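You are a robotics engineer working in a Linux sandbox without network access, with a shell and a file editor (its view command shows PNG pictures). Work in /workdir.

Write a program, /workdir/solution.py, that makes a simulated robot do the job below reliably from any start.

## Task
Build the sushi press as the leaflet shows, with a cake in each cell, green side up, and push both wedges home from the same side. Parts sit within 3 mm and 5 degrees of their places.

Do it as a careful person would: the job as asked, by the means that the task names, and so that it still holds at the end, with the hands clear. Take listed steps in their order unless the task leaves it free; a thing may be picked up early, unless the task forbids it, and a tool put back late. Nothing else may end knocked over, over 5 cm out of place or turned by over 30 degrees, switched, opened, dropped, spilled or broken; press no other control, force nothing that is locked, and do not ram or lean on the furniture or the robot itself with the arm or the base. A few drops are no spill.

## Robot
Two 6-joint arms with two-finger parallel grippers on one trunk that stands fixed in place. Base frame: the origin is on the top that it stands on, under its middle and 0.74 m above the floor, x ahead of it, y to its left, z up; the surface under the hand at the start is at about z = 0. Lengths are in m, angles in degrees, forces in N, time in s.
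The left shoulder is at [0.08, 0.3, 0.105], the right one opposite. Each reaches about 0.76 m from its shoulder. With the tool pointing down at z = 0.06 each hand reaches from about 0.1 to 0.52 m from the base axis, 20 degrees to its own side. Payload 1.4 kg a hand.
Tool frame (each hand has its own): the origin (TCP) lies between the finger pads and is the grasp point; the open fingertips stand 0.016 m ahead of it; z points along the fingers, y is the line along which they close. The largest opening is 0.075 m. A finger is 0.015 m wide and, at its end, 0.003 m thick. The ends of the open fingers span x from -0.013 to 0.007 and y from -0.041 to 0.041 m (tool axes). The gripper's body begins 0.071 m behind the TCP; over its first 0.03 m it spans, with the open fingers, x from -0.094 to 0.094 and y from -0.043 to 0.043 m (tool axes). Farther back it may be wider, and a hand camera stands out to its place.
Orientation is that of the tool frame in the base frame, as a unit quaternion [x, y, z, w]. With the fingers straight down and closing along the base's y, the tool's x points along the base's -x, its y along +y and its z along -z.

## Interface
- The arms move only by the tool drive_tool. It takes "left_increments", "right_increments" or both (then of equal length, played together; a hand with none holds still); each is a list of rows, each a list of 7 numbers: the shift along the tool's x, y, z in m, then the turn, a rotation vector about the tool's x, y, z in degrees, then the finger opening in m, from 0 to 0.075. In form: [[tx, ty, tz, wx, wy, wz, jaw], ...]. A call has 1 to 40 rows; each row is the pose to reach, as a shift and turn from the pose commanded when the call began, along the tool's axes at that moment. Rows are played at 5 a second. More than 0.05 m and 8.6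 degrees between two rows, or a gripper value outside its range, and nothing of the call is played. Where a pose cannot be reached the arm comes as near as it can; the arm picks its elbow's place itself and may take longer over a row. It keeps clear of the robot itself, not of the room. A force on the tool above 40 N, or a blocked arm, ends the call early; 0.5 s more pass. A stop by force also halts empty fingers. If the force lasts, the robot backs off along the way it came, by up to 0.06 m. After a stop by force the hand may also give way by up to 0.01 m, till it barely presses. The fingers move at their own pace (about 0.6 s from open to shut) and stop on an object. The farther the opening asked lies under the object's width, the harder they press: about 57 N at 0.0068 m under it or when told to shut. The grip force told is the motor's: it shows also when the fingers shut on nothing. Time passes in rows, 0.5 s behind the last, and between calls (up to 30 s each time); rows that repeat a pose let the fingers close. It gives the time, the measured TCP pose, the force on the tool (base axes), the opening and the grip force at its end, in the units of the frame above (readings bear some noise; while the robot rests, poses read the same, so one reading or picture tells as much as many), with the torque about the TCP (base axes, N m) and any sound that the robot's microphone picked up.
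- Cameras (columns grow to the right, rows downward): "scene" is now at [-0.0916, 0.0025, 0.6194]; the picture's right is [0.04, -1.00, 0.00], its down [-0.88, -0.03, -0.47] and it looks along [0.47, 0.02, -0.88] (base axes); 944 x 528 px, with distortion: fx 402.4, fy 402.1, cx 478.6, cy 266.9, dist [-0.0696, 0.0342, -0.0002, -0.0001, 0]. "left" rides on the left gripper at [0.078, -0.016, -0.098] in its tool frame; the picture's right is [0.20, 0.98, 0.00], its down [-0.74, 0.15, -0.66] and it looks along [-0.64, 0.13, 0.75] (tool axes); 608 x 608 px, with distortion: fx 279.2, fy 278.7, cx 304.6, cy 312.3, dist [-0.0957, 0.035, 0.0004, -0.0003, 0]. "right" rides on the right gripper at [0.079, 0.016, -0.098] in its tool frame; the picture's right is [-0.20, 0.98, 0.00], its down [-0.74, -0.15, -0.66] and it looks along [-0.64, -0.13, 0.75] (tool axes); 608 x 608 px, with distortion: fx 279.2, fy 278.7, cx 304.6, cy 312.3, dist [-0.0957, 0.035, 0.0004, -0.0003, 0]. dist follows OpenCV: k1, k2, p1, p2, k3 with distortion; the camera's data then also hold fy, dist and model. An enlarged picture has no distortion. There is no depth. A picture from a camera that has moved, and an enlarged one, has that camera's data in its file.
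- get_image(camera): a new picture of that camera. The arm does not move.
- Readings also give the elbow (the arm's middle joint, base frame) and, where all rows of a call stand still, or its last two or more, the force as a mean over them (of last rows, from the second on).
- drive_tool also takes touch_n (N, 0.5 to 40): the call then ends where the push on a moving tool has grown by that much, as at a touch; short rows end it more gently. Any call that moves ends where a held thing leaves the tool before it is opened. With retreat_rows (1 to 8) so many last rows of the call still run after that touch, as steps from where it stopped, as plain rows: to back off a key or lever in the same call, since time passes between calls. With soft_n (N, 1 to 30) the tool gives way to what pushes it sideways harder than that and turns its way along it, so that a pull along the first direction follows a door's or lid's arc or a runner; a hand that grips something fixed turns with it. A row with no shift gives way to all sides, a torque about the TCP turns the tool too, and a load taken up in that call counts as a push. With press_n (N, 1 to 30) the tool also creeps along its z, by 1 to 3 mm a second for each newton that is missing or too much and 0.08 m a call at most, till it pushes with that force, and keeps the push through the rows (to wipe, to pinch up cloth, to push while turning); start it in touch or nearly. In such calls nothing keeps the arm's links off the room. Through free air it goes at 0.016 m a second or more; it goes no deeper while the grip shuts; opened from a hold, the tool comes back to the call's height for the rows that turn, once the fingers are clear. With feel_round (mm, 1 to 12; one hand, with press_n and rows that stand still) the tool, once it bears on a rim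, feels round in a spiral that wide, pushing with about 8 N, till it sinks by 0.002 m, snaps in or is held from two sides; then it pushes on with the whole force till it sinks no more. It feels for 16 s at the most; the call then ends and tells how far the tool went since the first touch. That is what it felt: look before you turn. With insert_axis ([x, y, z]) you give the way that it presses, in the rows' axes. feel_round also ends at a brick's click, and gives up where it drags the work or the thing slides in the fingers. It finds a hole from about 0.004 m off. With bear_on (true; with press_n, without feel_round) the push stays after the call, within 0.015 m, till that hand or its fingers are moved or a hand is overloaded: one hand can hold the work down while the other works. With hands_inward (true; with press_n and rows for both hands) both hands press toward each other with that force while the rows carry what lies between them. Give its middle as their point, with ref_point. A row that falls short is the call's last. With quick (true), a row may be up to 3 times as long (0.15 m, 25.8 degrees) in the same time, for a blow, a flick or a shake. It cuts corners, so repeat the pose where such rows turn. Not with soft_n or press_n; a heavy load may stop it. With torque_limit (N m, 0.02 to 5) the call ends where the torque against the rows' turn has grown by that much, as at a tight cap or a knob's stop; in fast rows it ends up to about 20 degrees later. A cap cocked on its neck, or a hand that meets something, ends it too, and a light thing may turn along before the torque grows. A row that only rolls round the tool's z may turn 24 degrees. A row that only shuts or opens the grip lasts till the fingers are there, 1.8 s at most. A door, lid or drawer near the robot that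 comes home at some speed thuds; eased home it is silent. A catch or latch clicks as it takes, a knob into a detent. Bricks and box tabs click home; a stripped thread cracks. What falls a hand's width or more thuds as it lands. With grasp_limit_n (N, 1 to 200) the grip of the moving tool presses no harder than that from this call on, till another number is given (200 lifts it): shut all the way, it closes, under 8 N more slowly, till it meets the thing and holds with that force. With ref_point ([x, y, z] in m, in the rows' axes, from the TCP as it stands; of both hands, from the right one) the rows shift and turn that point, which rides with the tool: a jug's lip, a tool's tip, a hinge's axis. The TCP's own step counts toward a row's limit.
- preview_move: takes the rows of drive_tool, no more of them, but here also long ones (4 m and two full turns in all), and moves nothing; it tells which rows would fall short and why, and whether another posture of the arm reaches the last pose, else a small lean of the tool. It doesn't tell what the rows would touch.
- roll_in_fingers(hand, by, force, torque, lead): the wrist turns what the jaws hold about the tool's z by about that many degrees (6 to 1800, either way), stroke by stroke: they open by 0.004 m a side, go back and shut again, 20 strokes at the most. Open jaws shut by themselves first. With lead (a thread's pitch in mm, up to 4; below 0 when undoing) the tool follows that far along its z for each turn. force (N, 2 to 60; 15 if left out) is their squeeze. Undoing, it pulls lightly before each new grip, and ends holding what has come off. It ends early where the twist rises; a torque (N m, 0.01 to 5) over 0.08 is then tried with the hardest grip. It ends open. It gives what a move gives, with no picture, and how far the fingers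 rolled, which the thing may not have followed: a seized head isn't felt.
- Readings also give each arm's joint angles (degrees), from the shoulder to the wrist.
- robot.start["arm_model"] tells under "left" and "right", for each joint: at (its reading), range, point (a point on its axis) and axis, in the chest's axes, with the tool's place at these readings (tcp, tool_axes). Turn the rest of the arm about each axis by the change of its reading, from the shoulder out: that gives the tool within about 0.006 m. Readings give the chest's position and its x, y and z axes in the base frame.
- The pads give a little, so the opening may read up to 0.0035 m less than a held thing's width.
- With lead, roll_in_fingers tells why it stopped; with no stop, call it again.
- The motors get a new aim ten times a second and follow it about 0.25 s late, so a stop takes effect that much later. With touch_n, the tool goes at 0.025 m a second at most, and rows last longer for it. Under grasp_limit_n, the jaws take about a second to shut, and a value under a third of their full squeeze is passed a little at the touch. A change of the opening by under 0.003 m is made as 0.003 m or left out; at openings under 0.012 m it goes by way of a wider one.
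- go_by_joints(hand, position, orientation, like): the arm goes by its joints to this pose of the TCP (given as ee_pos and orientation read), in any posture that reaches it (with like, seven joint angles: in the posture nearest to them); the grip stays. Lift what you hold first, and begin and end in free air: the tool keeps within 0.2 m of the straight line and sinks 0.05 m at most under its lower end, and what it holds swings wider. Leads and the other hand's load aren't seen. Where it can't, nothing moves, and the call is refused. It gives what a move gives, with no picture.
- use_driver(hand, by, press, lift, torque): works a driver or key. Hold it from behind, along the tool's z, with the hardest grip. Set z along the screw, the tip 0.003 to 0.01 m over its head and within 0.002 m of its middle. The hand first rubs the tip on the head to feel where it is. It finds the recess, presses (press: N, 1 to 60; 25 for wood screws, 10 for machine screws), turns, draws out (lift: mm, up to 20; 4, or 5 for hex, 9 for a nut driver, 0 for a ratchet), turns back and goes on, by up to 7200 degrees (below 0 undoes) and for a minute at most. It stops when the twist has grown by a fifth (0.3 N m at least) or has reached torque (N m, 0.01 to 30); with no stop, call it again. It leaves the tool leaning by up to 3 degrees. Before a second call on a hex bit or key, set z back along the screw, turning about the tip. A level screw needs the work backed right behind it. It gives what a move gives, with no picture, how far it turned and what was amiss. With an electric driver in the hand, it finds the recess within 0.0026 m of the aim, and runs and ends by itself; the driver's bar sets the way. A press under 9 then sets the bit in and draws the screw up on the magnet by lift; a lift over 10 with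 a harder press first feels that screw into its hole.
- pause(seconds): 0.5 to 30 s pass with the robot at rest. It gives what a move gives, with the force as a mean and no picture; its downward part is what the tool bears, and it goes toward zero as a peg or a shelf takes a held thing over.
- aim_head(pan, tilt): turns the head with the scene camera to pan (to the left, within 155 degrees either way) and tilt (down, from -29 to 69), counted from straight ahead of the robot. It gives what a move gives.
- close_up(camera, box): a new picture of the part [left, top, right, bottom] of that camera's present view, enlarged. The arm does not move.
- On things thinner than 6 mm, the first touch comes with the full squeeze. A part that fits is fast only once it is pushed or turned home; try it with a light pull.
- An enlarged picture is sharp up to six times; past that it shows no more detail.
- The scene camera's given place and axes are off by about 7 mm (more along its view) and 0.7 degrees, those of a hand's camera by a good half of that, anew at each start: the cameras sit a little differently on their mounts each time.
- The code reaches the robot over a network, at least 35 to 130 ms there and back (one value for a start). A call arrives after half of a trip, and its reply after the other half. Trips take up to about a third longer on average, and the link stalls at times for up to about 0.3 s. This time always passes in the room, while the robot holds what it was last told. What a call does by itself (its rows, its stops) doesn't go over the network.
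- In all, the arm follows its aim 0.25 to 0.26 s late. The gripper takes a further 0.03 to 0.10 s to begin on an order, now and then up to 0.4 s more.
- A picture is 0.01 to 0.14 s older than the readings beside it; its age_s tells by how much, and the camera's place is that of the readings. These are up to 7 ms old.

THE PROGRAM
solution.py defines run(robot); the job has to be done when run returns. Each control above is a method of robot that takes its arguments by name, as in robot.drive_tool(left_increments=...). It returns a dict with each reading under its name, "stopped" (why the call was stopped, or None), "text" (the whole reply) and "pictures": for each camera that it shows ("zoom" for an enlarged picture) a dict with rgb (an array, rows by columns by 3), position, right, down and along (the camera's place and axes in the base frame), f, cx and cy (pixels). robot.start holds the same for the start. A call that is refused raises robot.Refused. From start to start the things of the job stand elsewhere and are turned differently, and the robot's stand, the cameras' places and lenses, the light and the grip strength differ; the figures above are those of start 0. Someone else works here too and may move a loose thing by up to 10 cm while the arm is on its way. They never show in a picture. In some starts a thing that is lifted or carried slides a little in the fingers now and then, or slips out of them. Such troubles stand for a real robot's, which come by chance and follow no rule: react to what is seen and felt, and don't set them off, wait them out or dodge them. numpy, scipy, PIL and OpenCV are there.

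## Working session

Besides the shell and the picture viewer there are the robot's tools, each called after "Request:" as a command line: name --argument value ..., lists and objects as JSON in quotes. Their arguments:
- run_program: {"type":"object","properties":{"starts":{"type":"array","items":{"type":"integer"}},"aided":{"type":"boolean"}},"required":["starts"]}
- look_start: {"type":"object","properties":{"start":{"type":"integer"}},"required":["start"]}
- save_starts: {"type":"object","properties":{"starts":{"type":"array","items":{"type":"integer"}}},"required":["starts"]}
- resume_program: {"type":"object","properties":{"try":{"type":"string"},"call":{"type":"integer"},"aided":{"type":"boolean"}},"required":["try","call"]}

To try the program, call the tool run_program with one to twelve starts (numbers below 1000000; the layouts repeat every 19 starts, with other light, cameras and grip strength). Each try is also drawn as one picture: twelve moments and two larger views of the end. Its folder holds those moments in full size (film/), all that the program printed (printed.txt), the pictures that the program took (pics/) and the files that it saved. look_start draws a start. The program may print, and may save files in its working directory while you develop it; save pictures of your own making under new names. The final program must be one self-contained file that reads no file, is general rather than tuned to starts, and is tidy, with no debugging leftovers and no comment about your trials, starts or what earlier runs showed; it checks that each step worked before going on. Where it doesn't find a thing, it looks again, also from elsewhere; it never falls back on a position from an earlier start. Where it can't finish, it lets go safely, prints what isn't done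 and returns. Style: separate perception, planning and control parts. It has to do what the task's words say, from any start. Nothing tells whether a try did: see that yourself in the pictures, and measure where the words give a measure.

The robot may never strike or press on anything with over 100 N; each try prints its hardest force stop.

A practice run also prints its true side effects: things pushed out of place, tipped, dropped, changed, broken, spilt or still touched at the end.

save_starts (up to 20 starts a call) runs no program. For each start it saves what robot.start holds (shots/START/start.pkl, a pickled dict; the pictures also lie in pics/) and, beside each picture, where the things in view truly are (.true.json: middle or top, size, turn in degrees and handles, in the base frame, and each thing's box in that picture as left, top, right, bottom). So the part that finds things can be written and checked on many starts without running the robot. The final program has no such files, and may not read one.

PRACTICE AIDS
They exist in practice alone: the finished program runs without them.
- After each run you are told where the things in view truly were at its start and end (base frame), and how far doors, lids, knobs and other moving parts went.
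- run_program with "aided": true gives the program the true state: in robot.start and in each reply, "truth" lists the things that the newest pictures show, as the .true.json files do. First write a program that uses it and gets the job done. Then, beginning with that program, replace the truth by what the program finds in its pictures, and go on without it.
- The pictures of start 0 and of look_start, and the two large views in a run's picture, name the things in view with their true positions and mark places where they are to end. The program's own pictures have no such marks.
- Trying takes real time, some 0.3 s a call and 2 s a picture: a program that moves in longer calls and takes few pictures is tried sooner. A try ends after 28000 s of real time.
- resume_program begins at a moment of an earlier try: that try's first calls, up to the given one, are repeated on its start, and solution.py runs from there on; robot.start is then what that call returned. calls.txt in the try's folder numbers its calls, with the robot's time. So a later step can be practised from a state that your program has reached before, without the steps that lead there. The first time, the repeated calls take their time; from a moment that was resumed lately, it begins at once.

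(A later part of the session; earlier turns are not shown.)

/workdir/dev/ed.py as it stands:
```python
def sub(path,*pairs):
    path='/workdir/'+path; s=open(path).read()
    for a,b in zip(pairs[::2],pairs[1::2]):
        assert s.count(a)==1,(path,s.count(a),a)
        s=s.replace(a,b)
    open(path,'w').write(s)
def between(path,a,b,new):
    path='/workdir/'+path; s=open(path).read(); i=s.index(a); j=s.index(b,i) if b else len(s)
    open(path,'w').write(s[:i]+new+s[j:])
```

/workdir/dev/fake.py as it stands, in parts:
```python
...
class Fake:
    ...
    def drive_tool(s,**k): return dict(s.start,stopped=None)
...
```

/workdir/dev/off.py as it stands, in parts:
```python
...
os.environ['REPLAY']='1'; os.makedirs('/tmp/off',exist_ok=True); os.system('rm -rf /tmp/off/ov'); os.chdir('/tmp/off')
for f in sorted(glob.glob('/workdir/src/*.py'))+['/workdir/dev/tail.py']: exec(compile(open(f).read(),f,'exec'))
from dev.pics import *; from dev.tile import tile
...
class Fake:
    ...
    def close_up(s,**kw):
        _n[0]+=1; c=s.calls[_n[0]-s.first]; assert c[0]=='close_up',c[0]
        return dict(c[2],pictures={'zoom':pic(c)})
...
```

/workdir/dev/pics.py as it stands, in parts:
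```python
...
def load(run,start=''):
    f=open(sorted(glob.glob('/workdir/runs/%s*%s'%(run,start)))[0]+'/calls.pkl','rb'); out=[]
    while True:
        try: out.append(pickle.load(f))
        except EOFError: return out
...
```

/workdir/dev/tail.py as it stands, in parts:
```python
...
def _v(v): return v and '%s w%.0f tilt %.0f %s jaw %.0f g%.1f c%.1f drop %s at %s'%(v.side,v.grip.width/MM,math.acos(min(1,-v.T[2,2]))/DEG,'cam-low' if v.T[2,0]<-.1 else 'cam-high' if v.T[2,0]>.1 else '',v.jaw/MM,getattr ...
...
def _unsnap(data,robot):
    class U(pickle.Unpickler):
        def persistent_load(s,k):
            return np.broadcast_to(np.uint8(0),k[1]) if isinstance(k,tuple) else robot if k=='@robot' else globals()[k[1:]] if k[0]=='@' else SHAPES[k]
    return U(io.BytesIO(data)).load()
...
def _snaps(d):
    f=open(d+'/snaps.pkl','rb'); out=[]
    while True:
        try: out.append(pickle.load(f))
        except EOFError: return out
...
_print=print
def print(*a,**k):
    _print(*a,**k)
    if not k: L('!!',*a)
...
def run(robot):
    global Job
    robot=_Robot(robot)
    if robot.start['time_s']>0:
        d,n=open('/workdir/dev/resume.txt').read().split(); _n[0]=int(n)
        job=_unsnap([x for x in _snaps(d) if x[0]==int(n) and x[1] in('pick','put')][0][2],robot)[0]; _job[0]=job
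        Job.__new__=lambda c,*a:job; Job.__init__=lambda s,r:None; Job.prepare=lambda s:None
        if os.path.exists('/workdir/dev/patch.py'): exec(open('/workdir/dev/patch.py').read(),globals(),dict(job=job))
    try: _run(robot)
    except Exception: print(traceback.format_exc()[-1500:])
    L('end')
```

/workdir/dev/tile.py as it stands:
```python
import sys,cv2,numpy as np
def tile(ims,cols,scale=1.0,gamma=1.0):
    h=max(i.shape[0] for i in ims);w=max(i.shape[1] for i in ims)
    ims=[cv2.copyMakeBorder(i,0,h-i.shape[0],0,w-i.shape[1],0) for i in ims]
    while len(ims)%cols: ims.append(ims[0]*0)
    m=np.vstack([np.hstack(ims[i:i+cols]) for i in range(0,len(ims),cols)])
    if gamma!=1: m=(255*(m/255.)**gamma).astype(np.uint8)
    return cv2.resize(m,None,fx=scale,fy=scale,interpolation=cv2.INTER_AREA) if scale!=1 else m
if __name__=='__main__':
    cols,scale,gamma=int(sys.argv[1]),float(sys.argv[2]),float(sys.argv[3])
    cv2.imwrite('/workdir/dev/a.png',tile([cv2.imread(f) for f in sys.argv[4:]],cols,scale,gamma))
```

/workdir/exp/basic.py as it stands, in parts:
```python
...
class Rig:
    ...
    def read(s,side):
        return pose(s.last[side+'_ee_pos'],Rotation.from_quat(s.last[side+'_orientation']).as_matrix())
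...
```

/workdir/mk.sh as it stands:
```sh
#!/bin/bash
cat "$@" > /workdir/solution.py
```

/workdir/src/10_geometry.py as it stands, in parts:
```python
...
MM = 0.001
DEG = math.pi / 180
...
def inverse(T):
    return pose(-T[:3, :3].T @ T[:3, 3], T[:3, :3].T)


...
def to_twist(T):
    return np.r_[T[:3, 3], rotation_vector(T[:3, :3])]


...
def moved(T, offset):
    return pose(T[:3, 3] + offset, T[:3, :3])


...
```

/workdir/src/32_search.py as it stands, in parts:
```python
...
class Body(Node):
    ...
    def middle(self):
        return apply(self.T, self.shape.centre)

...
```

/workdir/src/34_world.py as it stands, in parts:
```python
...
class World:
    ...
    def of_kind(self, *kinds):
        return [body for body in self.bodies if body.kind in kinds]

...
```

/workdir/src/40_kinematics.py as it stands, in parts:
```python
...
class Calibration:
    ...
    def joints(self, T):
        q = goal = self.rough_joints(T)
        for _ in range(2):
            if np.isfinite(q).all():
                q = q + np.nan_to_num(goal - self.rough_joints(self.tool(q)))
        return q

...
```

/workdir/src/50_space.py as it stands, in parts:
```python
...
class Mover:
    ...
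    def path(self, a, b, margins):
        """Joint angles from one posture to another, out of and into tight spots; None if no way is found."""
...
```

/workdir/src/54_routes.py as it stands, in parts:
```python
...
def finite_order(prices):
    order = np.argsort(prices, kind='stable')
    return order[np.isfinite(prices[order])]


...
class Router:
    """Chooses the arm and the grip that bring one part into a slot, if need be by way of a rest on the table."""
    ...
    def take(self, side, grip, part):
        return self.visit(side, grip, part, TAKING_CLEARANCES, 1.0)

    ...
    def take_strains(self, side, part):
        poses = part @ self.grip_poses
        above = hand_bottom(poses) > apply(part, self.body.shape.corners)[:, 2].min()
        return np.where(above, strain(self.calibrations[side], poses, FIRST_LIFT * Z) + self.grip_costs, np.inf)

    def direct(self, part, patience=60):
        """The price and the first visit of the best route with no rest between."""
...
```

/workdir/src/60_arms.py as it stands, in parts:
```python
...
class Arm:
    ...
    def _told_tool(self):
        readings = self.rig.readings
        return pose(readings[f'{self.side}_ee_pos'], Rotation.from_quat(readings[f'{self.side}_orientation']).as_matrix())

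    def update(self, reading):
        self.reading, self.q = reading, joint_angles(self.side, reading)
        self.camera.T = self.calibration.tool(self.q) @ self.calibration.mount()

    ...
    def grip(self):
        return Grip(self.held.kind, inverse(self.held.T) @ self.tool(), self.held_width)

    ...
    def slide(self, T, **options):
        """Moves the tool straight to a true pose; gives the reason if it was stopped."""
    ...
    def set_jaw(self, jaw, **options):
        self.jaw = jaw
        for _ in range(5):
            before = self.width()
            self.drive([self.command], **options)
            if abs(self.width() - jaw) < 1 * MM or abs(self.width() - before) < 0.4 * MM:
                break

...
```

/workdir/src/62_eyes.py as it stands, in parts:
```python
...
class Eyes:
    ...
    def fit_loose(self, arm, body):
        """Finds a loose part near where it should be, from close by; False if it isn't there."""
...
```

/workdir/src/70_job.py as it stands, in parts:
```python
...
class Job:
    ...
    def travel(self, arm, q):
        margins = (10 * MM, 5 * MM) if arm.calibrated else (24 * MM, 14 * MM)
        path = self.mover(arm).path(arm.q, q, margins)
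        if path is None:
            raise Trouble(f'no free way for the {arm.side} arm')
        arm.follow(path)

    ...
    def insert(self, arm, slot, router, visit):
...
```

View /workdir/runs/015_start1/film.png

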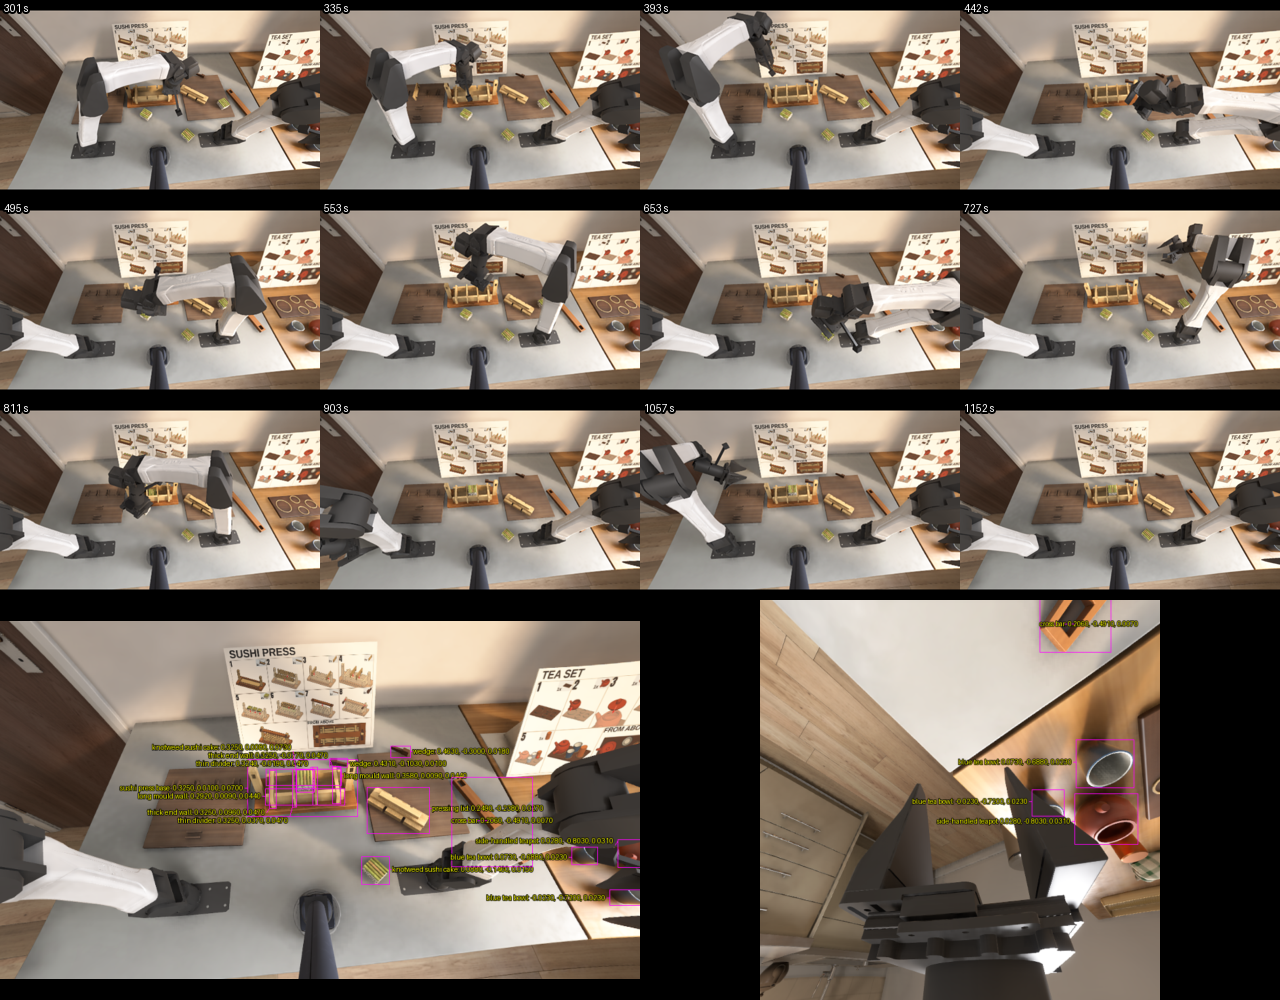

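```bash
cd /workdir && python3 - <<'E'
import sys; sys.path.insert(0,'/workdir')
from dev.pics import *
import numpy as np
calls=load('015','')
for n in list(range(280,288))+list(range(330,335))+list(range(353,358))+list(range(379,386)):
    c=calls[n-136]
    if c[0]!='drive_tool': continue
    side='left' if 'left_increments' in c[1] else 'right'
    print(n,side,len(c[1][side+'_increments']),'jaw',round(c[1][side+'_increments'][-1][6]*1000,1),{k:v for k,v in c[1].items() if 'incr' not in k},'t',c[2]['time_s'],'w',c[2][side+'_gripper_width'],'N',c[2][side+'_gripper_force'],c[2]['stopped'])
E
cd runs/015*/ov; python3 /workdir/dev/tile.py 3 0.66 1 $(ls 196_* 210_* 228_* 248_* 346_*seated* 341_*); cd /workdir; ls dev/a.png
```

```text
280 right 4 jaw 63.0 {'touch_n': 4.5} t 658.0 w 0.063 N 0.0 None
281 right 2 jaw 63.0 {'touch_n': 4.5} t 659.1 w 0.063 N 0.0 None
282 right 1 jaw 46.0 {'grasp_limit_n': 4.5} t 660.9 w 0.0469 N 0.2 None
283 right 1 jaw 39.5 {'grasp_limit_n': 4.5} t 661.9 w 0.0406 N 1.8 None
284 right 1 jaw 39.5 {'grasp_limit_n': 4.5} t 662.4 w 0.0373 N 5.3 stopped in row 1 (right hand): the held thing left the tool; the commanded pose is now the measured one
285 right 1 jaw 39.5 {'grasp_limit_n': 4.5} t 663.8 w 0.0373 N 7.4 None
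286 right 3 jaw 39.5 {} t 665.0 w 0.0389 N 0.0 None
287 right 4 jaw 39.5 {} t 666.7 w 0.0389 N 0.1 None
330 right 4 jaw 68.0 {'touch_n': 4.5} t 751.8 w 0.069 N 0.1 None
331 right 2 jaw 68.0 {'touch_n': 4.5} t 752.8 w 0.069 N 0.0 None
332 right 1 jaw 51.0 {'grasp_limit_n': 4.5} t 754.6 w 0.0502 N 0.4 None
333 right 1 jaw 44.5 {'grasp_limit_n': 4.5} t 755.9 w 0.0446 N 2.6 stopped in row 1 (right hand): the held thing left the tool; the commanded pose is now the measured one
334 right 3 jaw 44.5 {} t 757.1 w 0.0446 N 2.4 None
353 right 2 jaw 68.0 {'touch_n': 4.5} t 801.8 w 0.0683 N 0.0 None
354 right 1 jaw 51.0 {'grasp_limit_n': 4.5} t 803.7 w 0.0495 N 0.5 None
355 right 1 jaw 51.0 {'grasp_limit_n': 4.5} t 804.5 w 0.0495 N 1.0 None
356 right 1 jaw 44.5 {'grasp_limit_n': 4.5} t 806.3 w 0.0436 N 3.0 stopped in row 1 (right hand): the held thing left the tool; the commanded pose is now the measured one
357 right 3 jaw 44.5 {} t 807.5 w 0.0436 N 3.5 None
379 left 4 jaw 68.0 {'touch_n': 4.5} t 856.7 w 0.0677 N 0.0 None
380 left 2 jaw 68.0 {'touch_n': 4.5} t 857.8 w 0.0677 N 0.0 None
381 left 1 jaw 51.0 {'grasp_limit_n': 4.5} t 859.4 w 0.0518 N 0.0 None
382 left 1 jaw 44.5 {'grasp_limit_n': 4.5} t 860.6 w 0.0422 N 6.2 None
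383 left 1 jaw 44.5 {'grasp_limit_n': 4.5} t 862.0 w 0.0426 N 3.5 None
384 left 3 jaw 44.5 {} t 863.7 w 0.0449 N 0.1 None
385 left 22 jaw 44.5 {} t 869.3 w 0.0449 N 0.0 None
dev/a.png
```

View /workdir/dev/a.png

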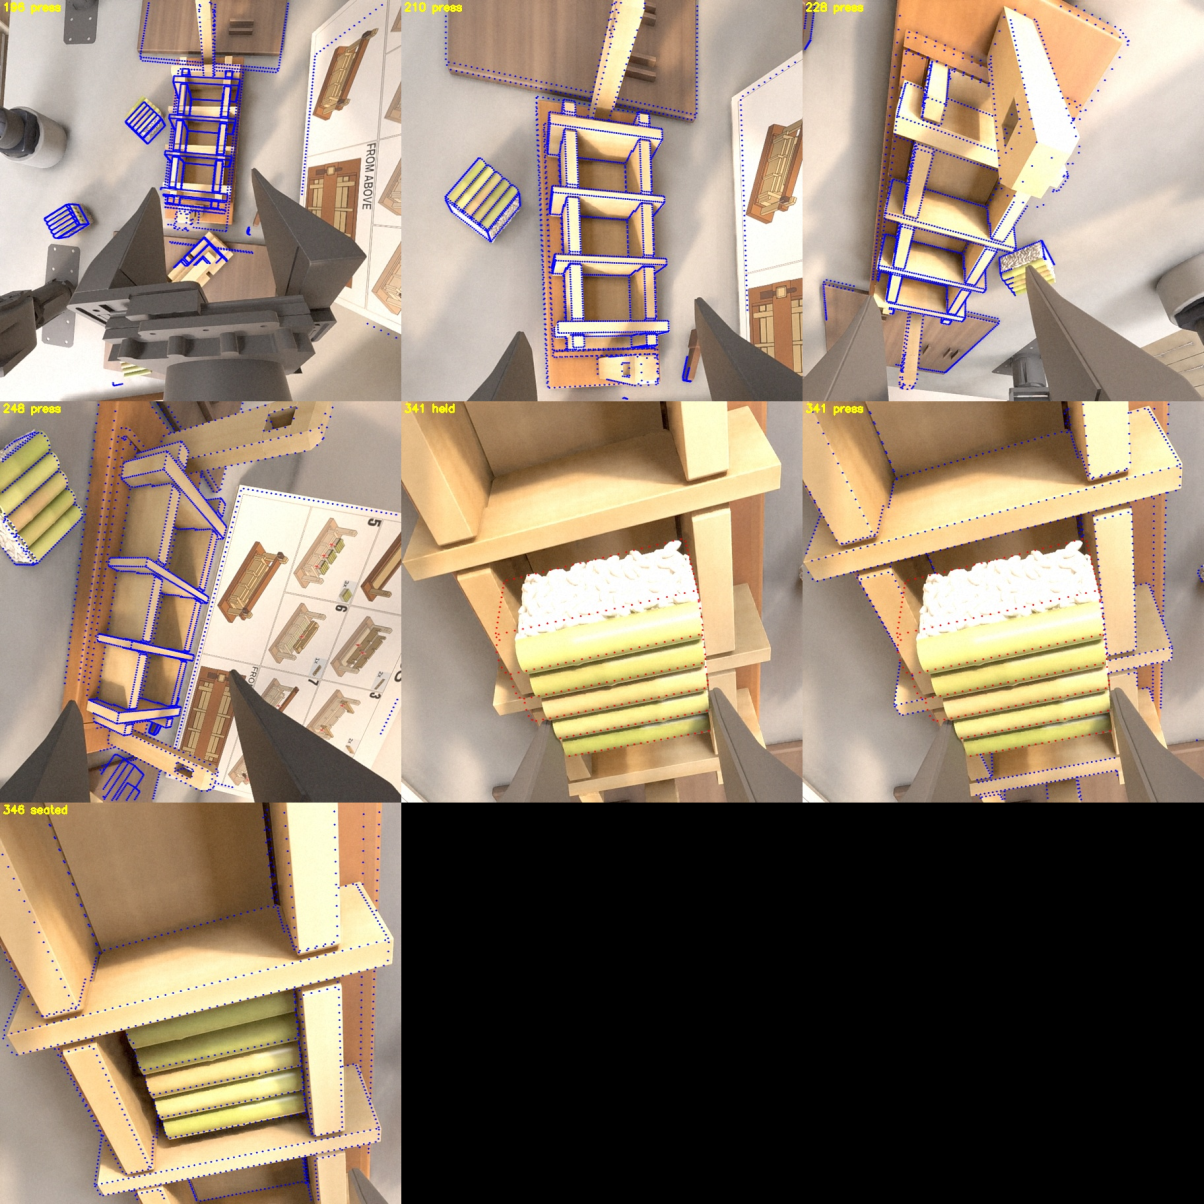

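```bash
cd /workdir && python3 - <<'E'
import sys; sys.path.insert(0,'/workdir/dev')
from ed import *
sub('dev/tail.py',"""        job=_unsnap([x for x in _snaps(d) if x[0]==int(n) and x[1] in('pick','put')][0][2],robot)[0]; _job[0]=job
""","""        job,extra,_=_unsnap([x for x in _snaps(d) if x[0]==int(n)][-1][2],robot); _job[0]=job
""",
"""exec(open('/workdir/dev/patch.py').read(),globals(),dict(job=job))
""","""
            g=dict(globals(),job=job,extra=extra); exec(open('/workdir/dev/patch.py').read(),g)
            if g.get('STOP'): return
""")
E
python3 - <<'E'
import pickle
f=open('/workdir/runs/015_start1/snaps.pkl','rb')
while True:
    try: x=pickle.load(f)
    except EOFError: break
    if 270<x[0]<350: print(x[:2],end=' ')
E
head -3 runs/015*/calls.txt; grep -n "" runs/015*/calls.txt | sed -n 275,280p
cat > dev/patch.py <<'E'
STOP=True
arm,body=extra
job.eyes.fit_loose(arm,body)
router=Router(job.world,job.calibrations,body,job.world.slots[6])
visit=router.direct(body.T)[1]; _print(_v(visit))
arm.slide(moved(visit.T,visit.away)); arm.slide(visit.T); arm.slide(visit.T)
W=visit.grip.width; rob=job.rig.robot; home=arm.command
def go(jaw,dz=0,rows=1,**o):
    T=moved(home,dz*MM*Z); v=to_twist(inverse(arm.command)@T); arm.command=T
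    r=rob.drive_tool(right_increments=[[*map(float,v[:3]*(i+1)/rows),*map(float,v[3:]/DEG),float(j)] for i,j in enumerate(np.broadcast_to(jaw,rows))],**o)
    if r['stopped']: job.rig.readings.update(r); arm.update(arm._told_tool()); arm.command=arm.reading
    return '%.1f/%.1f%s'%(r['right_gripper_width']/MM,r['right_gripper_force'],'*' if r['stopped'] else '')
def cycle(name,first,hold):
    out=[go(j,**o) for j,o in first]
    out+=[go(hold),'up',go(hold,8,2),go(hold,8),go(hold,0.5,2),'open',go(W+14*MM,0.5),go(W+14*MM,0)]
    _print(name,*out)
for k in range(4): cycle('pos',[(W-4*MM,dict(grasp_limit_n=200))],W-4*MM)
for k in range(4): cycle('pos5',[(W-5*MM,dict(grasp_limit_n=200))],W-5*MM)
for k in range(4): cycle('lim1',[(0,dict(grasp_limit_n=1.5))],0)
for k in range(4): cycle('lim3',[(0,dict(grasp_limit_n=3))],0)
for k in range(4): cycle('lim4',[(0,dict(grasp_limit_n=4.5))],0)
E
echo "/workdir/runs/015_start1 277" > dev/resume.txt; ./mk.sh src/*.py dev/tail.py
```

```text
(272, 'fit_press') (274, 'fit_press') (277, 'fit_loose') (323, 'pick') (327, 'fit_loose') (335, 'fit_held') (335, 'put') (341, 'fit_held') (341, 'fit_press') (345, 'fit_seated') (346, 'fit_press') (346, 'pick') (349, 'fit_loose') 1 2.2 s drive_tool
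2 7.8 s drive_tool
3 9.9 s drive_tool
275:275 648.7 s drive_tool
276:276 653.4 s drive_tool
277:277 654.8 s drive_tool
278:278 655.0 s close_up
279:279 656.4 s drive_tool
280:280 658.0 s drive_tool
```

Request:
resume_program --try "015_start1" --call 277 --aided true

```text
start 1: the program ran to its end; ended at 810 s after 144 calls; force stops 0; side effects: sushi cake1 broken; picture: runs/016_start1/film.png
truly, at the start (base frame, m): sushi press base middle [0.325, 0.01, 0.07], turned -90.0 degrees; long mould wall middle [0.22, 0.307, 0.03], turned -92.0 degrees; thick end wall middle [0.415, 0.505, 0.019], turned -35.0 degrees; thin divider middle [0.38, 0.331, 0.027], turned -2.0 degrees; long mould wall middle [0.278, 0.305, 0.03], turned -92.0 degrees; thick end wall middle [0.479, 0.363, 0.024], turned 174.0 degrees; thin divider middle [0.377, 0.271, 0.027], turned -2.0 degrees; knotweed sushi cake middle [0.215, 0.049, 0.015], turned 142.0 degrees; knotweed sushi cake middle [0.088, -0.145, 0.015], turned -53.0 degrees; knotweed sushi cake middle [0.239, -0.373, 0.023], turned -69.0 degrees; pressing lid middle [0.317, -0.224, 0.027], turned 51.0 degrees; cross bar middle [0.206, -0.491, 0.007], turned -162.0 degrees; wedge middle [0.463, -0.3, 0.018], turned -38.0 degrees; wedge middle [0.431, -0.103, 0.01], turned 165.0 degrees; sushi mould board middle [0.32, 0.303, 0.008], turned -92.0 degrees; sushi cake board middle [0.315, -0.292, 0.004], turned -90.0 degrees
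truly, at the end (base frame, m): sushi press base middle [0.325, 0.01, 0.07], turned -90.0 degrees; long mould wall middle [0.358, 0.009, 0.044], turned 90.0 degrees; thick end wall middle [0.325, 0.096, 0.047], turned 180.0 degrees; thin divider middle [0.324, -0.019, 0.047], turned 0.0 degrees; long mould wall middle [0.292, 0.009, 0.044], turned 90.0 degrees; thick end wall middle [0.325, -0.077, 0.047], turned 180.0 degrees; thin divider middle [0.325, 0.037, 0.047], turned 0.0 degrees; knotweed sushi cake middle [0.215, 0.049, 0.015], turned 142.0 degrees; knotweed sushi cake middle [0.088, -0.146, 0.015], turned -53.0 degrees; knotweed sushi cake middle [0.239, -0.373, 0.023], turned -69.0 degrees; pressing lid middle [0.249, -0.238, 0.027], turned 48.0 degrees; cross bar middle [0.206, -0.491, 0.007], turned -162.0 degrees; wedge middle [0.463, -0.3, 0.018], turned -38.0 degrees; wedge middle [0.431, -0.103, 0.01], turned 165.0 degrees; sushi cake board middle [0.315, -0.292, 0.004], turned -90.0 degrees
right w45 tilt 15 cam-low jaw 63 g1.0 c0.0 drop None at [  86.3 -148.2   33.3]
pos 41.3/1.7 41.3/1.9 up 41.3/1.6 41.3/1.2 41.3/1.5 open 59.1/0.0 59.1/0.0
pos 40.3/4.7* 40.9/0.3 up 40.9/0.4 40.9/0.4 40.9/0.1 open 58.7/0.0 58.7/0.2
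pos 41.3/1.5 41.3/1.5 up 41.3/1.8 41.3/1.3 40.9/0.1 open 59.1/0.0 59.1/0.2
pos 41.3/1.9 41.3/0.6 up 41.3/1.7 41.3/0.8 41.3/1.5 open 59.4/0.0 59.4/0.0
pos5 38.3/1.0 38.3/1.3 up 38.3/0.9 38.3/1.3 38.3/1.4 open 59.4/0.0 59.4/0.1
pos5 38.6/2.5 38.3/1.8 up 38.3/2.0 38.3/1.3 38.6/2.6 open 59.4/0.0 59.4/0.0
pos5 38.3/1.7 38.3/1.0 up 38.3/1.7 38.3/1.1 38.3/1.7 open 59.4/0.0 59.4/0.1
pos5 38.3/0.9 38.3/1.6 up 38.3/1.0 38.3/1.2 38.3/1.7 open 59.4/0.1 59.4/0.1
lim1 37.0/2.3 37.0/2.2 up 37.0/2.4 37.0/2.2 37.0/2.7 open 58.7/0.1 58.7/0.0
lim1 36.3/3.3 36.3/2.0 up 36.3/2.9 36.3/2.3 36.3/2.8 open 59.4/0.1 59.4/0.0
lim1 36.0/3.1 36.0/2.8 up 36.0/3.0 36.0/2.7 36.0/3.3 open 59.1/0.0 59.1/0.0
lim1 40.3/1.7 40.3/0.7 up 40.3/1.8 40.3/1.1 40.3/2.0 open 59.4/0.0 59.4/0.1
lim3 35.3/8.6 34.7/5.5 up 34.7/4.8 34.7/4.6 34.7/4.2 open 58.7/0.0 58.7/0.0
lim3 37.3/2.5 37.3/1.9 up 37.3/1.5 37.3/1.8 37.3/1.5 open 59.1/0.1 59.1/0.0
lim3 37.6/1.9 33.3/7.2 up 33.3/6.6 33.3/7.1 33.3/7.3 open 59.4/0.0 59.4/0.1
lim3 36.0/9.7 34.7/4.7 up 34.7/4.7 34.7/4.7 34.7/4.3 open 58.7/0.1 58.7/0.0
lim4 34.3/5.9 34.0/5.4 up 34.0/5.2 34.0/5.7 34.0/6.0 open 59.1/0.0 59.1/0.0
lim4 35.3/4.2 35.3/3.6 up 35.3/3.6 35.3/3.6 35.3/4.2 open 59.4/0.1 59.4/0.0
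lim4 35.6/3.5 35.6/3.1 up 35.6/3.6 35.6/3.8 35.6/3.9 open 59.4/0.0 59.4/0.0
lim4 38.0/1.1 34.3/5.2 up 34.3/5.5 34.3/4.6 34.3/5.6 open 59.1/0.0 59.1/0.0
```

```bash
cd /workdir && cat > dev/patch.py <<'E'
STOP=True
arm,body=extra
job.eyes.fit_loose(arm,body)
router=Router(job.world,job.calibrations,body,job.world.slots[6])
visit=router.direct(body.T)[1]; _print(_v(visit))
arm.slide(moved(visit.T,visit.away)); arm.slide(visit.T); arm.slide(visit.T)
W=visit.grip.width; rob=job.rig.robot; home=arm.command
def go(jaw,dz=0,rows=1,**o):
    T=moved(home,dz*MM*Z); v=to_twist(inverse(arm.command)@T); arm.command=T
    r=rob.drive_tool(right_increments=[[*map(float,v[:3]*(i+1)/rows),*map(float,v[3:]/DEG),float(j)] for i,j in enumerate(np.broadcast_to(jaw,rows))],**o)
    if r['stopped']: job.rig.readings.update(r); arm.update(arm._told_tool()); arm.command=arm.reading
    return '%.1f/%.1f%s'%(r['right_gripper_width']/MM,r['right_gripper_force'],'*' if r['stopped'] else '')
def z():
    r=rob.close_up(camera='right',box=[150,150,450,450]); t=min([t for t in r['truth'] if t['name'].endswith('cake')],key=lambda t:np.linalg.norm(body.middle()-t['centre']))
    return 'z%.0f t%.0f'%(t['centre'][2]/MM,t['tilt'])
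def cycle(name,first,hold):
    out=[go(j,**o) for j,o in first]
    out+=[go(hold),'up',go(hold,15,2),go(hold,15,3),z(),go(hold,0.5,3),'open',go(W+14*MM,0.5),go(W+14*MM,0)]
    _print(name,*out)
for k in range(12): cycle('lim1',[(0,dict(grasp_limit_n=1.5))],0)
for k in range(3): cycle('pos3',[(W-2*MM,dict(grasp_limit_n=200))],W-2*MM)
for k in range(3): cycle('pos4',[(W-4*MM,dict(grasp_limit_n=200))],W-4*MM)
E
./mk.sh src/*.py dev/tail.py
```

```text
(no output)
```

Request:
resume_program --try "015_start1" --call 277 --aided true

```text
start 1: the program ran to its end; ended at 840 s after 148 calls; force stops 0; side effects: sushi cake1 broken; picture: runs/017_start1/film.png
truly, at the start (base frame, m): sushi press base middle [0.325, 0.01, 0.07], turned -90.0 degrees; long mould wall middle [0.22, 0.307, 0.03], turned -92.0 degrees; thick end wall middle [0.415, 0.505, 0.019], turned -35.0 degrees; thin divider middle [0.38, 0.331, 0.027], turned -2.0 degrees; long mould wall middle [0.278, 0.305, 0.03], turned -92.0 degrees; thick end wall middle [0.479, 0.363, 0.024], turned 174.0 degrees; thin divider middle [0.377, 0.271, 0.027], turned -2.0 degrees; knotweed sushi cake middle [0.215, 0.049, 0.015], turned 142.0 degrees; knotweed sushi cake middle [0.088, -0.145, 0.015], turned -53.0 degrees; knotweed sushi cake middle [0.239, -0.373, 0.023], turned -69.0 degrees; pressing lid middle [0.317, -0.224, 0.027], turned 51.0 degrees; cross bar middle [0.206, -0.491, 0.007], turned -162.0 degrees; wedge middle [0.463, -0.3, 0.018], turned -38.0 degrees; wedge middle [0.431, -0.103, 0.01], turned 165.0 degrees; sushi mould board middle [0.32, 0.303, 0.008], turned -92.0 degrees; sushi cake board middle [0.315, -0.292, 0.004], turned -90.0 degrees
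truly, at the end (base frame, m): sushi press base middle [0.325, 0.01, 0.07], turned -90.0 degrees; long mould wall middle [0.358, 0.009, 0.044], turned 90.0 degrees; thick end wall middle [0.325, 0.096, 0.047], turned 180.0 degrees; thin divider middle [0.324, -0.019, 0.047], turned 0.0 degrees; long mould wall middle [0.292, 0.009, 0.044], turned 90.0 degrees; thick end wall middle [0.325, -0.077, 0.047], turned 180.0 degrees; thin divider middle [0.325, 0.037, 0.047], turned 0.0 degrees; knotweed sushi cake middle [0.215, 0.049, 0.015], turned 142.0 degrees; knotweed sushi cake middle [0.126, -0.188, 0.013], turned -49.0 degrees; pressing lid middle [0.249, -0.238, 0.027], turned 48.0 degrees; cross bar middle [0.206, -0.491, 0.007], turned -162.0 degrees; wedge middle [0.463, -0.3, 0.018], turned -38.0 degrees; wedge middle [0.431, -0.103, 0.01], turned 165.0 degrees; sushi cake board middle [0.315, -0.292, 0.004], turned -90.0 degrees
right w45 tilt 15 cam-low jaw 63 g1.0 c0.0 drop None at [  86.3 -148.2   33.3]
lim1 44.2/1.6 44.2/0.9 up 44.2/1.1 44.2/1.6 z29 t0 43.6/1.7 open 59.4/0.0 59.4/0.0
lim1 40.3/3.1 39.9/2.2 up 39.9/2.0 39.9/2.8 z29 t0 39.9/2.5 open 58.7/0.1 58.7/0.1
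lim1 43.2/1.3 43.2/1.7 up 31.4/0.0* 13.5/0.0 z15 t0 0.0/22.5 open 58.7/0.0 58.7/0.0
lim1 29.7/4.6 29.7/5.2 up 12.9/0.0 0.0/42.8 z13 t0 0.0/43.3 open 59.4/0.1 59.4/0.0
lim1 11.9/3.0 11.9/2.6 up 0.0/5.4 0.0/4.8 z13 t0 0.0/5.1 open 58.4/0.0 58.4/0.1
lim1 10.9/1.0 10.9/0.8 up 0.0/15.9 0.0/16.3 z13 t0 0.0/15.6 open 59.4/0.1 59.4/0.1
lim1 0.0/0.1 0.0/0.0 up 0.0/0.1 0.0/0.2 z13 t0 0.0/0.1 open 59.1/0.1 59.1/0.2
lim1 0.0/10.2 0.0/9.6 up 0.0/10.6 0.0/9.9 z13 t0 0.0/10.4 open 58.7/0.1 58.7/0.1
lim1 0.0/13.8 0.0/14.3 up 0.0/13.9 0.0/13.8 z13 t0 0.0/13.9 open 59.1/0.1 59.1/0.1
lim1 0.0/33.4 0.0/33.5 up 0.0/33.4 0.0/33.7 z13 t0 0.0/34.0 open 58.4/0.1 58.4/0.2
lim1 0.0/46.4 0.0/45.8 up 0.0/45.7 0.0/46.1 z13 t0 0.0/46.0 open 58.7/0.1 58.7/0.0
lim1 0.0/46.3 0.0/46.0 up 0.0/45.4 0.0/45.8 z13 t0 0.0/45.9 open 59.4/0.1 59.4/0.0
pos3 43.6/0.0 43.6/0.1 up 43.6/0.0 43.6/0.1 z13 t0 43.6/0.0 open 59.4/0.0 59.4/0.0
pos3 43.6/0.1 43.6/0.0 up 43.6/0.0 43.6/0.0 z13 t0 43.6/0.0 open 59.4/0.0 59.4/0.1
pos3 43.6/0.1 43.6/0.0 up 43.6/0.1 43.6/0.1 z13 t0 43.6/0.0 open 59.4/0.0 59.4/0.1
pos4 41.6/0.0 41.6/0.1 up 41.6/0.1 41.6/0.0 z13 t0 41.6/0.1 open 59.4/0.1 59.4/0.0
pos4 41.6/0.1 41.6/0.0 up 41.6/0.0 41.6/0.0 z13 t0 41.6/0.1 open 59.4/0.0 59.4/0.1
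pos4 41.6/0.2 41.6/0.0 up 41.6/0.2 41.6/0.1 z13 t0 41.6/0.1 open 59.4/0.0 59.4/0.1
```

```bash
cd /workdir && python3 - <<'E'
s=open('dev/patch.py').read(); s=s[:s.index('def cycle')]
s+='''
def cycle(name,first,hold):
    out=[go(j,**o) for j,o in first]
    out+=['up',go(hold,15,2),go(hold,15,6),z()]
    if 'z1' in out[-1]: go(W+14*MM,15)
    else: out+=[go(hold,0.5,3)]
    go(W+14*MM,0.5,3); go(W+14*MM,0)
    _print(name,*out)
for k in range(2):
    _print('curve',*[go(W+d*MM,grasp_limit_n=200) for d in (4,1,1,-2,-2,-5.5,-5.5,-5.5,-2,-2,1,1,14)])
for k in range(8): cycle('pos3',[(W+1*MM,dict(grasp_limit_n=200)),(W-3*MM,{})],W-3*MM)
for k in range(8): cycle('pos5',[(W+1*MM,dict(grasp_limit_n=200)),(W-5*MM,{})],W-5*MM)
'''
open('dev/patch.py','w').write(s)
E
```

```text
(no output)
```

Request:
resume_program --try "015_start1" --call 277 --aided true

```text
start 1: the program ran to its end; ended at 839 s after 158 calls; force stops 0; side effects: sushi cake1 broken; picture: runs/018_start1/film.png
truly, at the start (base frame, m): sushi press base middle [0.325, 0.01, 0.07], turned -90.0 degrees; long mould wall middle [0.22, 0.307, 0.03], turned -92.0 degrees; thick end wall middle [0.415, 0.505, 0.019], turned -35.0 degrees; thin divider middle [0.38, 0.331, 0.027], turned -2.0 degrees; long mould wall middle [0.278, 0.305, 0.03], turned -92.0 degrees; thick end wall middle [0.479, 0.363, 0.024], turned 174.0 degrees; thin divider middle [0.377, 0.271, 0.027], turned -2.0 degrees; knotweed sushi cake middle [0.215, 0.049, 0.015], turned 142.0 degrees; knotweed sushi cake middle [0.088, -0.145, 0.015], turned -53.0 degrees; knotweed sushi cake middle [0.239, -0.373, 0.023], turned -69.0 degrees; pressing lid middle [0.317, -0.224, 0.027], turned 51.0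 degrees; cross bar middle [0.206, -0.491, 0.007], turned -162.0 degrees; wedge middle [0.463, -0.3, 0.018], turned -38.0 degrees; wedge middle [0.431, -0.103, 0.01], turned 165.0 degrees; sushi mould board middle [0.32, 0.303, 0.008], turned -92.0 degrees; sushi cake board middle [0.315, -0.292, 0.004], turned -90.0 degrees
truly, at the end (base frame, m): sushi press base middle [0.325, 0.01, 0.07], turned -90.0 degrees; long mould wall middle [0.358, 0.009, 0.044], turned 90.0 degrees; thick end wall middle [0.325, 0.096, 0.047], turned 180.0 degrees; thin divider middle [0.324, -0.019, 0.047], turned 0.0 degrees; long mould wall middle [0.292, 0.009, 0.044], turned 90.0 degrees; thick end wall middle [0.325, -0.077, 0.047], turned 180.0 degrees; thin divider middle [0.325, 0.037, 0.047], turned 0.0 degrees; knotweed sushi cake middle [0.215, 0.049, 0.015], turned 142.0 degrees; knotweed sushi cake middle [0.086, -0.146, 0.015], turned -53.0 degrees; pressing lid middle [0.249, -0.238, 0.027], turned 48.0 degrees; cross bar middle [0.206, -0.491, 0.007], turned -162.0 degrees; wedge middle [0.463, -0.3, 0.018], turned -38.0 degrees; wedge middle [0.431, -0.103, 0.01], turned 165.0 degrees; sushi cake board middle [0.315, -0.292, 0.004], turned -90.0 degrees
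right w45 tilt 15 cam-low jaw 63 g1.0 c0.0 drop None at [  86.3 -148.2   33.3]
curve 48.8/0.1 45.9/0.1 45.9/0.1 43.2/1.5 43.2/2.0 38.9/3.4 38.9/3.3 38.9/3.3 43.2/2.5 43.2/2.8 46.2/0.0 46.2/0.1 59.1/0.0
curve 49.2/0.1 46.2/0.0 46.2/0.0 41.9/2.3 41.9/3.4 39.3/3.5 39.3/2.9 39.3/3.2 35.0/10.5 43.2/0.0 46.2/0.0 46.2/0.2 59.1/0.2
pos3 46.2/0.1 42.2/1.1 up 42.2/1.4 42.2/1.5 z28 t0 42.2/0.3
pos3 46.2/0.0 42.2/0.5 up 42.6/1.1 42.6/1.5 z28 t0 42.6/1.0
pos3 46.5/0.0 41.6/1.0 up 41.9/1.2 41.6/1.4 z29 t0 41.6/1.2
pos3 45.5/0.0 41.6/0.8 up 41.6/1.1 41.9/1.4 z26 t0 41.6/0.9
pos3 45.9/0.1 41.9/0.2 up 41.9/1.6 41.9/1.1 z28 t0 41.9/0.6
pos3 45.9/0.0 41.9/0.9 up 42.2/2.1 42.2/1.3 z28 t0 41.9/0.6
pos3 46.2/0.0 42.2/0.8 up 42.2/1.2 42.2/2.0 z28 t0 42.2/1.1
pos3 46.2/0.1 42.2/0.4 up 42.2/1.1 42.2/0.8 z25 t0 42.2/0.2
pos5 46.2/0.0 39.3/1.1* up 39.3/1.4 39.3/1.6 z29 t0 39.3/1.8
pos5 46.2/0.0 39.9/0.1 up 39.9/0.1 39.9/0.1 z15 t0
pos5 45.9/0.2 39.9/0.5 up 39.9/0.1 39.9/0.0 z15 t0
pos5 45.9/0.1 39.9/0.0 up 39.9/0.1 39.9/0.0 z15 t0
pos5 45.9/0.1 39.9/0.0 up 40.3/0.9 40.3/1.0 z20 t0 39.9/1.3
pos5 45.9/0.1 40.3/0.7 up 40.3/0.7 40.3/0.4 z29 t0 40.3/0.8
pos5 46.2/0.2 40.3/0.4 up 40.3/0.0 40.3/0.1 z15 t0
pos5 46.2/0.0 40.3/0.8 up 40.3/0.1 40.3/0.1 z15 t0
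```

```bash
cd /workdir && cat > dev/cake.py <<'E'
STOP=True
arm=job.arms['right']; rob=job.rig.robot
def go(jaw,dz=0,rows=1,**o):
    T=moved(home,dz*MM*Z); v=to_twist(inverse(arm.command)@T); arm.command=T; arm.jaw=jaw
    r=rob.drive_tool(right_increments=[[*map(float,v[:3]*(i+1)/rows),*map(float,v[3:]/DEG),float(jaw)] for i in range(rows)],**o)
    job.rig.readings.update(r); arm.update(arm._told_tool())
    if r['stopped']: arm.command=arm.reading
    return '%.1f/%.1f%s'%(r['right_gripper_width']/MM-W/MM,r['right_gripper_force'],'*' if r['stopped'] else '')
def z():
    r=rob.close_up(camera='right',box=[250,250,350,350]); t=min([t for t in r['truth'] if t['name'].endswith('cake')],key=lambda t:np.linalg.norm(body.middle()-t['centre']))
    return round((t['centre'][2]-body.middle()[2])/MM)
def cycle(first,hold):
    out=[go(j if j==0 else W+j*MM,**o) for j,o in first]; hold=hold and W+hold*MM
    out+=[go(hold,12,2),go(hold,12,5)]; h=z(); out.append('z%d'%h)
    if h<4: go(W+10*MM,12)
    else: go(hold,12.5-h,3); go(W+10*MM,12.5-h)
    go(W+10*MM,0,3)
    return ' '.join(out)
for body,(name,first,hold,count) in zip(sorted(job.world.of_kind('cake'),key=lambda b:np.linalg.norm(b.middle()[:2]-(.088,-.145))),PLANS):
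    router=Router(job.world,job.calibrations,body,job.world.slots[6])
    rough=router.take_strains('right',body.T); visit=next(v for v in (router.take('right',router.grips[i],body.T) for i in finite_order(rough)) if v)
    arm.set_jaw(visit.jaw); job.travel(arm,arm.calibration.joints(moved(visit.T,visit.away))); job.eyes.fit_loose(arm,body); visit=router.take('right',visit.grip,body.T)
    arm.slide(moved(visit.T,visit.away)); arm.slide(visit.T); arm.slide(visit.T); W=visit.grip.width; home=arm.command
    _print(name,_v(visit),body.middle()/MM); _print(' | '.join(cycle(first,hold) for k in range(count)))
    arm.slide(moved(visit.T,visit.away))
E
cat > dev/patch.py <<'E'
PLANS=[('A',[(-3.2,dict(grasp_limit_n=200))],-3.2,14),('B',[(0,dict(grasp_limit_n=2))],0,14),('C',[(-4,dict(grasp_limit_n=3))],-4,14)]
exec(open('/workdir/dev/cake.py').read())
E
```

```text
(no output)
```

Request:
resume_program --try "015_start1" --call 277 --aided true

```text
start 1: the program ran to its end; ended at 1014 s after 304 calls; force stops 0; side effects: sushi cake1 broken; picture: runs/019_start1/film.png
truly, at the start (base frame, m): sushi press base middle [0.325, 0.01, 0.07], turned -90.0 degrees; long mould wall middle [0.22, 0.307, 0.03], turned -92.0 degrees; thick end wall middle [0.415, 0.505, 0.019], turned -35.0 degrees; thin divider middle [0.38, 0.331, 0.027], turned -2.0 degrees; long mould wall middle [0.278, 0.305, 0.03], turned -92.0 degrees; thick end wall middle [0.479, 0.363, 0.024], turned 174.0 degrees; thin divider middle [0.377, 0.271, 0.027], turned -2.0 degrees; knotweed sushi cake middle [0.215, 0.049, 0.015], turned 142.0 degrees; knotweed sushi cake middle [0.088, -0.145, 0.015], turned -53.0 degrees; knotweed sushi cake middle [0.239, -0.373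, 0.023], turned -69.0 degrees; pressing lid middle [0.317, -0.224, 0.027], turned 51.0 degrees; cross bar middle [0.206, -0.491, 0.007], turned -162.0 degrees; wedge middle [0.463, -0.3, 0.018], turned -38.0 degrees; wedge middle [0.431, -0.103, 0.01], turned 165.0 degrees; sushi mould board middle [0.32, 0.303, 0.008], turned -92.0 degrees; sushi cake board middle [0.315, -0.292, 0.004], turned -90.0 degrees
truly, at the end (base frame, m): sushi press base middle [0.325, 0.01, 0.07], turned -90.0 degrees; long mould wall middle [0.358, 0.009, 0.044], turned 90.0 degrees; thick end wall middle [0.325, 0.096, 0.047], turned 180.0 degrees; thin divider middle [0.324, -0.019, 0.047], turned 0.0 degrees; long mould wall middle [0.292, 0.009, 0.044], turned 90.0 degrees; thick end wall middle [0.325, -0.077, 0.047], turned 180.0 degrees; thin divider middle [0.325, 0.037, 0.047], turned 0.0 degrees; knotweed sushi cake middle [0.215, 0.051, 0.015], turned 143.0 degrees; knotweed sushi cake middle [0.09, -0.144, 0.015], turned -53.0 degrees; knotweed sushi cake middle [0.243, -0.372, 0.023], turned -69.0 degrees; pressing lid middle [0.249, -0.238, 0.027], turned 48.0 degrees; cross bar middle [0.206, -0.491, 0.007], turned -162.0 degrees; wedge middle [0.463, -0.3, 0.018], turned -38.0 degrees; wedge middle [0.431, -0.103, 0.01], turned 165.0 degrees; sushi cake board middle [0.315, -0.292, 0.004], turned -90.0 degrees; blue tea bowl middle [0.073, -0.688, 0.023], turned -90.0 degrees
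A right w45 tilt 0  jaw 63 g0.5 c0.0 drop None at [  88.6 -146.8   24.3] [  87.4 -147.7   15.1]
-3.4/0.0 -3.1/0.5 -3.1/0.2 z6 | -3.1/0.0 -3.1/0.3 -3.1/0.8 z0 | -3.1/0.6 -3.1/0.0 -3.1/0.1 z0 | -3.1/0.0 -3.1/0.2 -3.1/0.2 z0 | -3.1/0.0 -3.1/0.5 -3.1/0.0 z0 | -3.1/0.7 -3.1/0.0 -3.1/0.1 z0 | -3.1/0.5 -3.1/0.1 -3.1/0.1 z0 | -3.1/0.0 -3.1/0.1 -3.1/0.2 z0 | -3.1/0.1 -3.1/0.1 -3.1/0.3 z0 | -3.1/0.2 -3.1/0.1 -3.1/0.1 z0 | -3.1/0.0 -3.1/0.1 -3.1/0.1 z0 | -3.1/0.1 -3.1/0.1 -3.1/0.0 z0 | -3.1/0.1 -3.1/0.0 -3.1/0.2 z0 | -3.1/0.0 -3.1/0.1 -3.1/0.3 z0
B right w50 tilt 0  jaw 68 g0.5 c0.1 drop None at [214.2  48.2  21. ] [215.3  47.3  14.8]
-3.8/1.6 -3.8/1.4 -3.8/1.1 z10 | -6.1/3.3 -6.1/2.7 -6.1/2.7 z11 | -2.8/2.2 -7.1/3.2 -7.1/3.8 z1 | -6.4/3.1 -6.4/3.4 -6.4/3.2 z11 | -6.4/3.1 -6.4/3.8 -6.4/3.1 z11 | -5.8/7.5 -6.8/3.4 -6.8/3.2 z11 | -2.5/0.7 -6.1/2.1 -6.1/2.6 z10 | -7.1/3.6 -7.1/3.3 -7.1/3.2 z9 | -7.4/3.8 -7.4/3.5 -7.4/3.7 z10 | -8.1/3.7 -8.1/4.2 -8.1/4.4 z10 | -6.1/3.5 -6.4/2.7 -6.4/2.8 z10 | -2.8/2.1 -2.8/2.3 -2.8/1.9 z8 | -6.4/3.0 -6.4/3.6 -6.4/2.8 z11 | -5.8/3.5 -6.1/2.9 -6.1/2.8 z11
C right w45 tilt 0  jaw 63 g0.5 c0.0 drop None at [ 241.3 -375.7   32.3] [ 239.9 -376.3   23.1]
-3.4/2.6 -3.4/2.6 -3.1/3.2 z10 | -6.4/3.6* -3.7/1.5 -3.7/1.9 z1 | -6.1/2.9* -2.8/2.1 -2.8/3.5 z7 | -5.4/2.5* -5.4/2.7 -5.4/2.8 z10 | -5.7/2.7* -5.7/3.2 -5.7/3.3 z10 | -4.7/2.2* -4.7/1.9 -4.7/2.2 z11 | -5.1/2.5* -5.1/3.0 -5.1/2.1 z11 | -4.7/2.7* -5.4/3.0 -5.4/2.9 z10 | -2.8/2.0 -2.8/2.7 -3.4/2.8* z0 | -5.1/2.7* -5.1/3.0 -5.1/2.9 z10 | -6.4/3.3* -3.7/1.8 -3.7/1.8 z3 | -6.1/3.0* -4.1/0.7 -4.1/2.0* z0 | -5.1/2.8* -5.4/3.2 -5.4/2.2 z12 | -5.4/2.8* -5.4/2.1 -5.4/2.3 z9
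```

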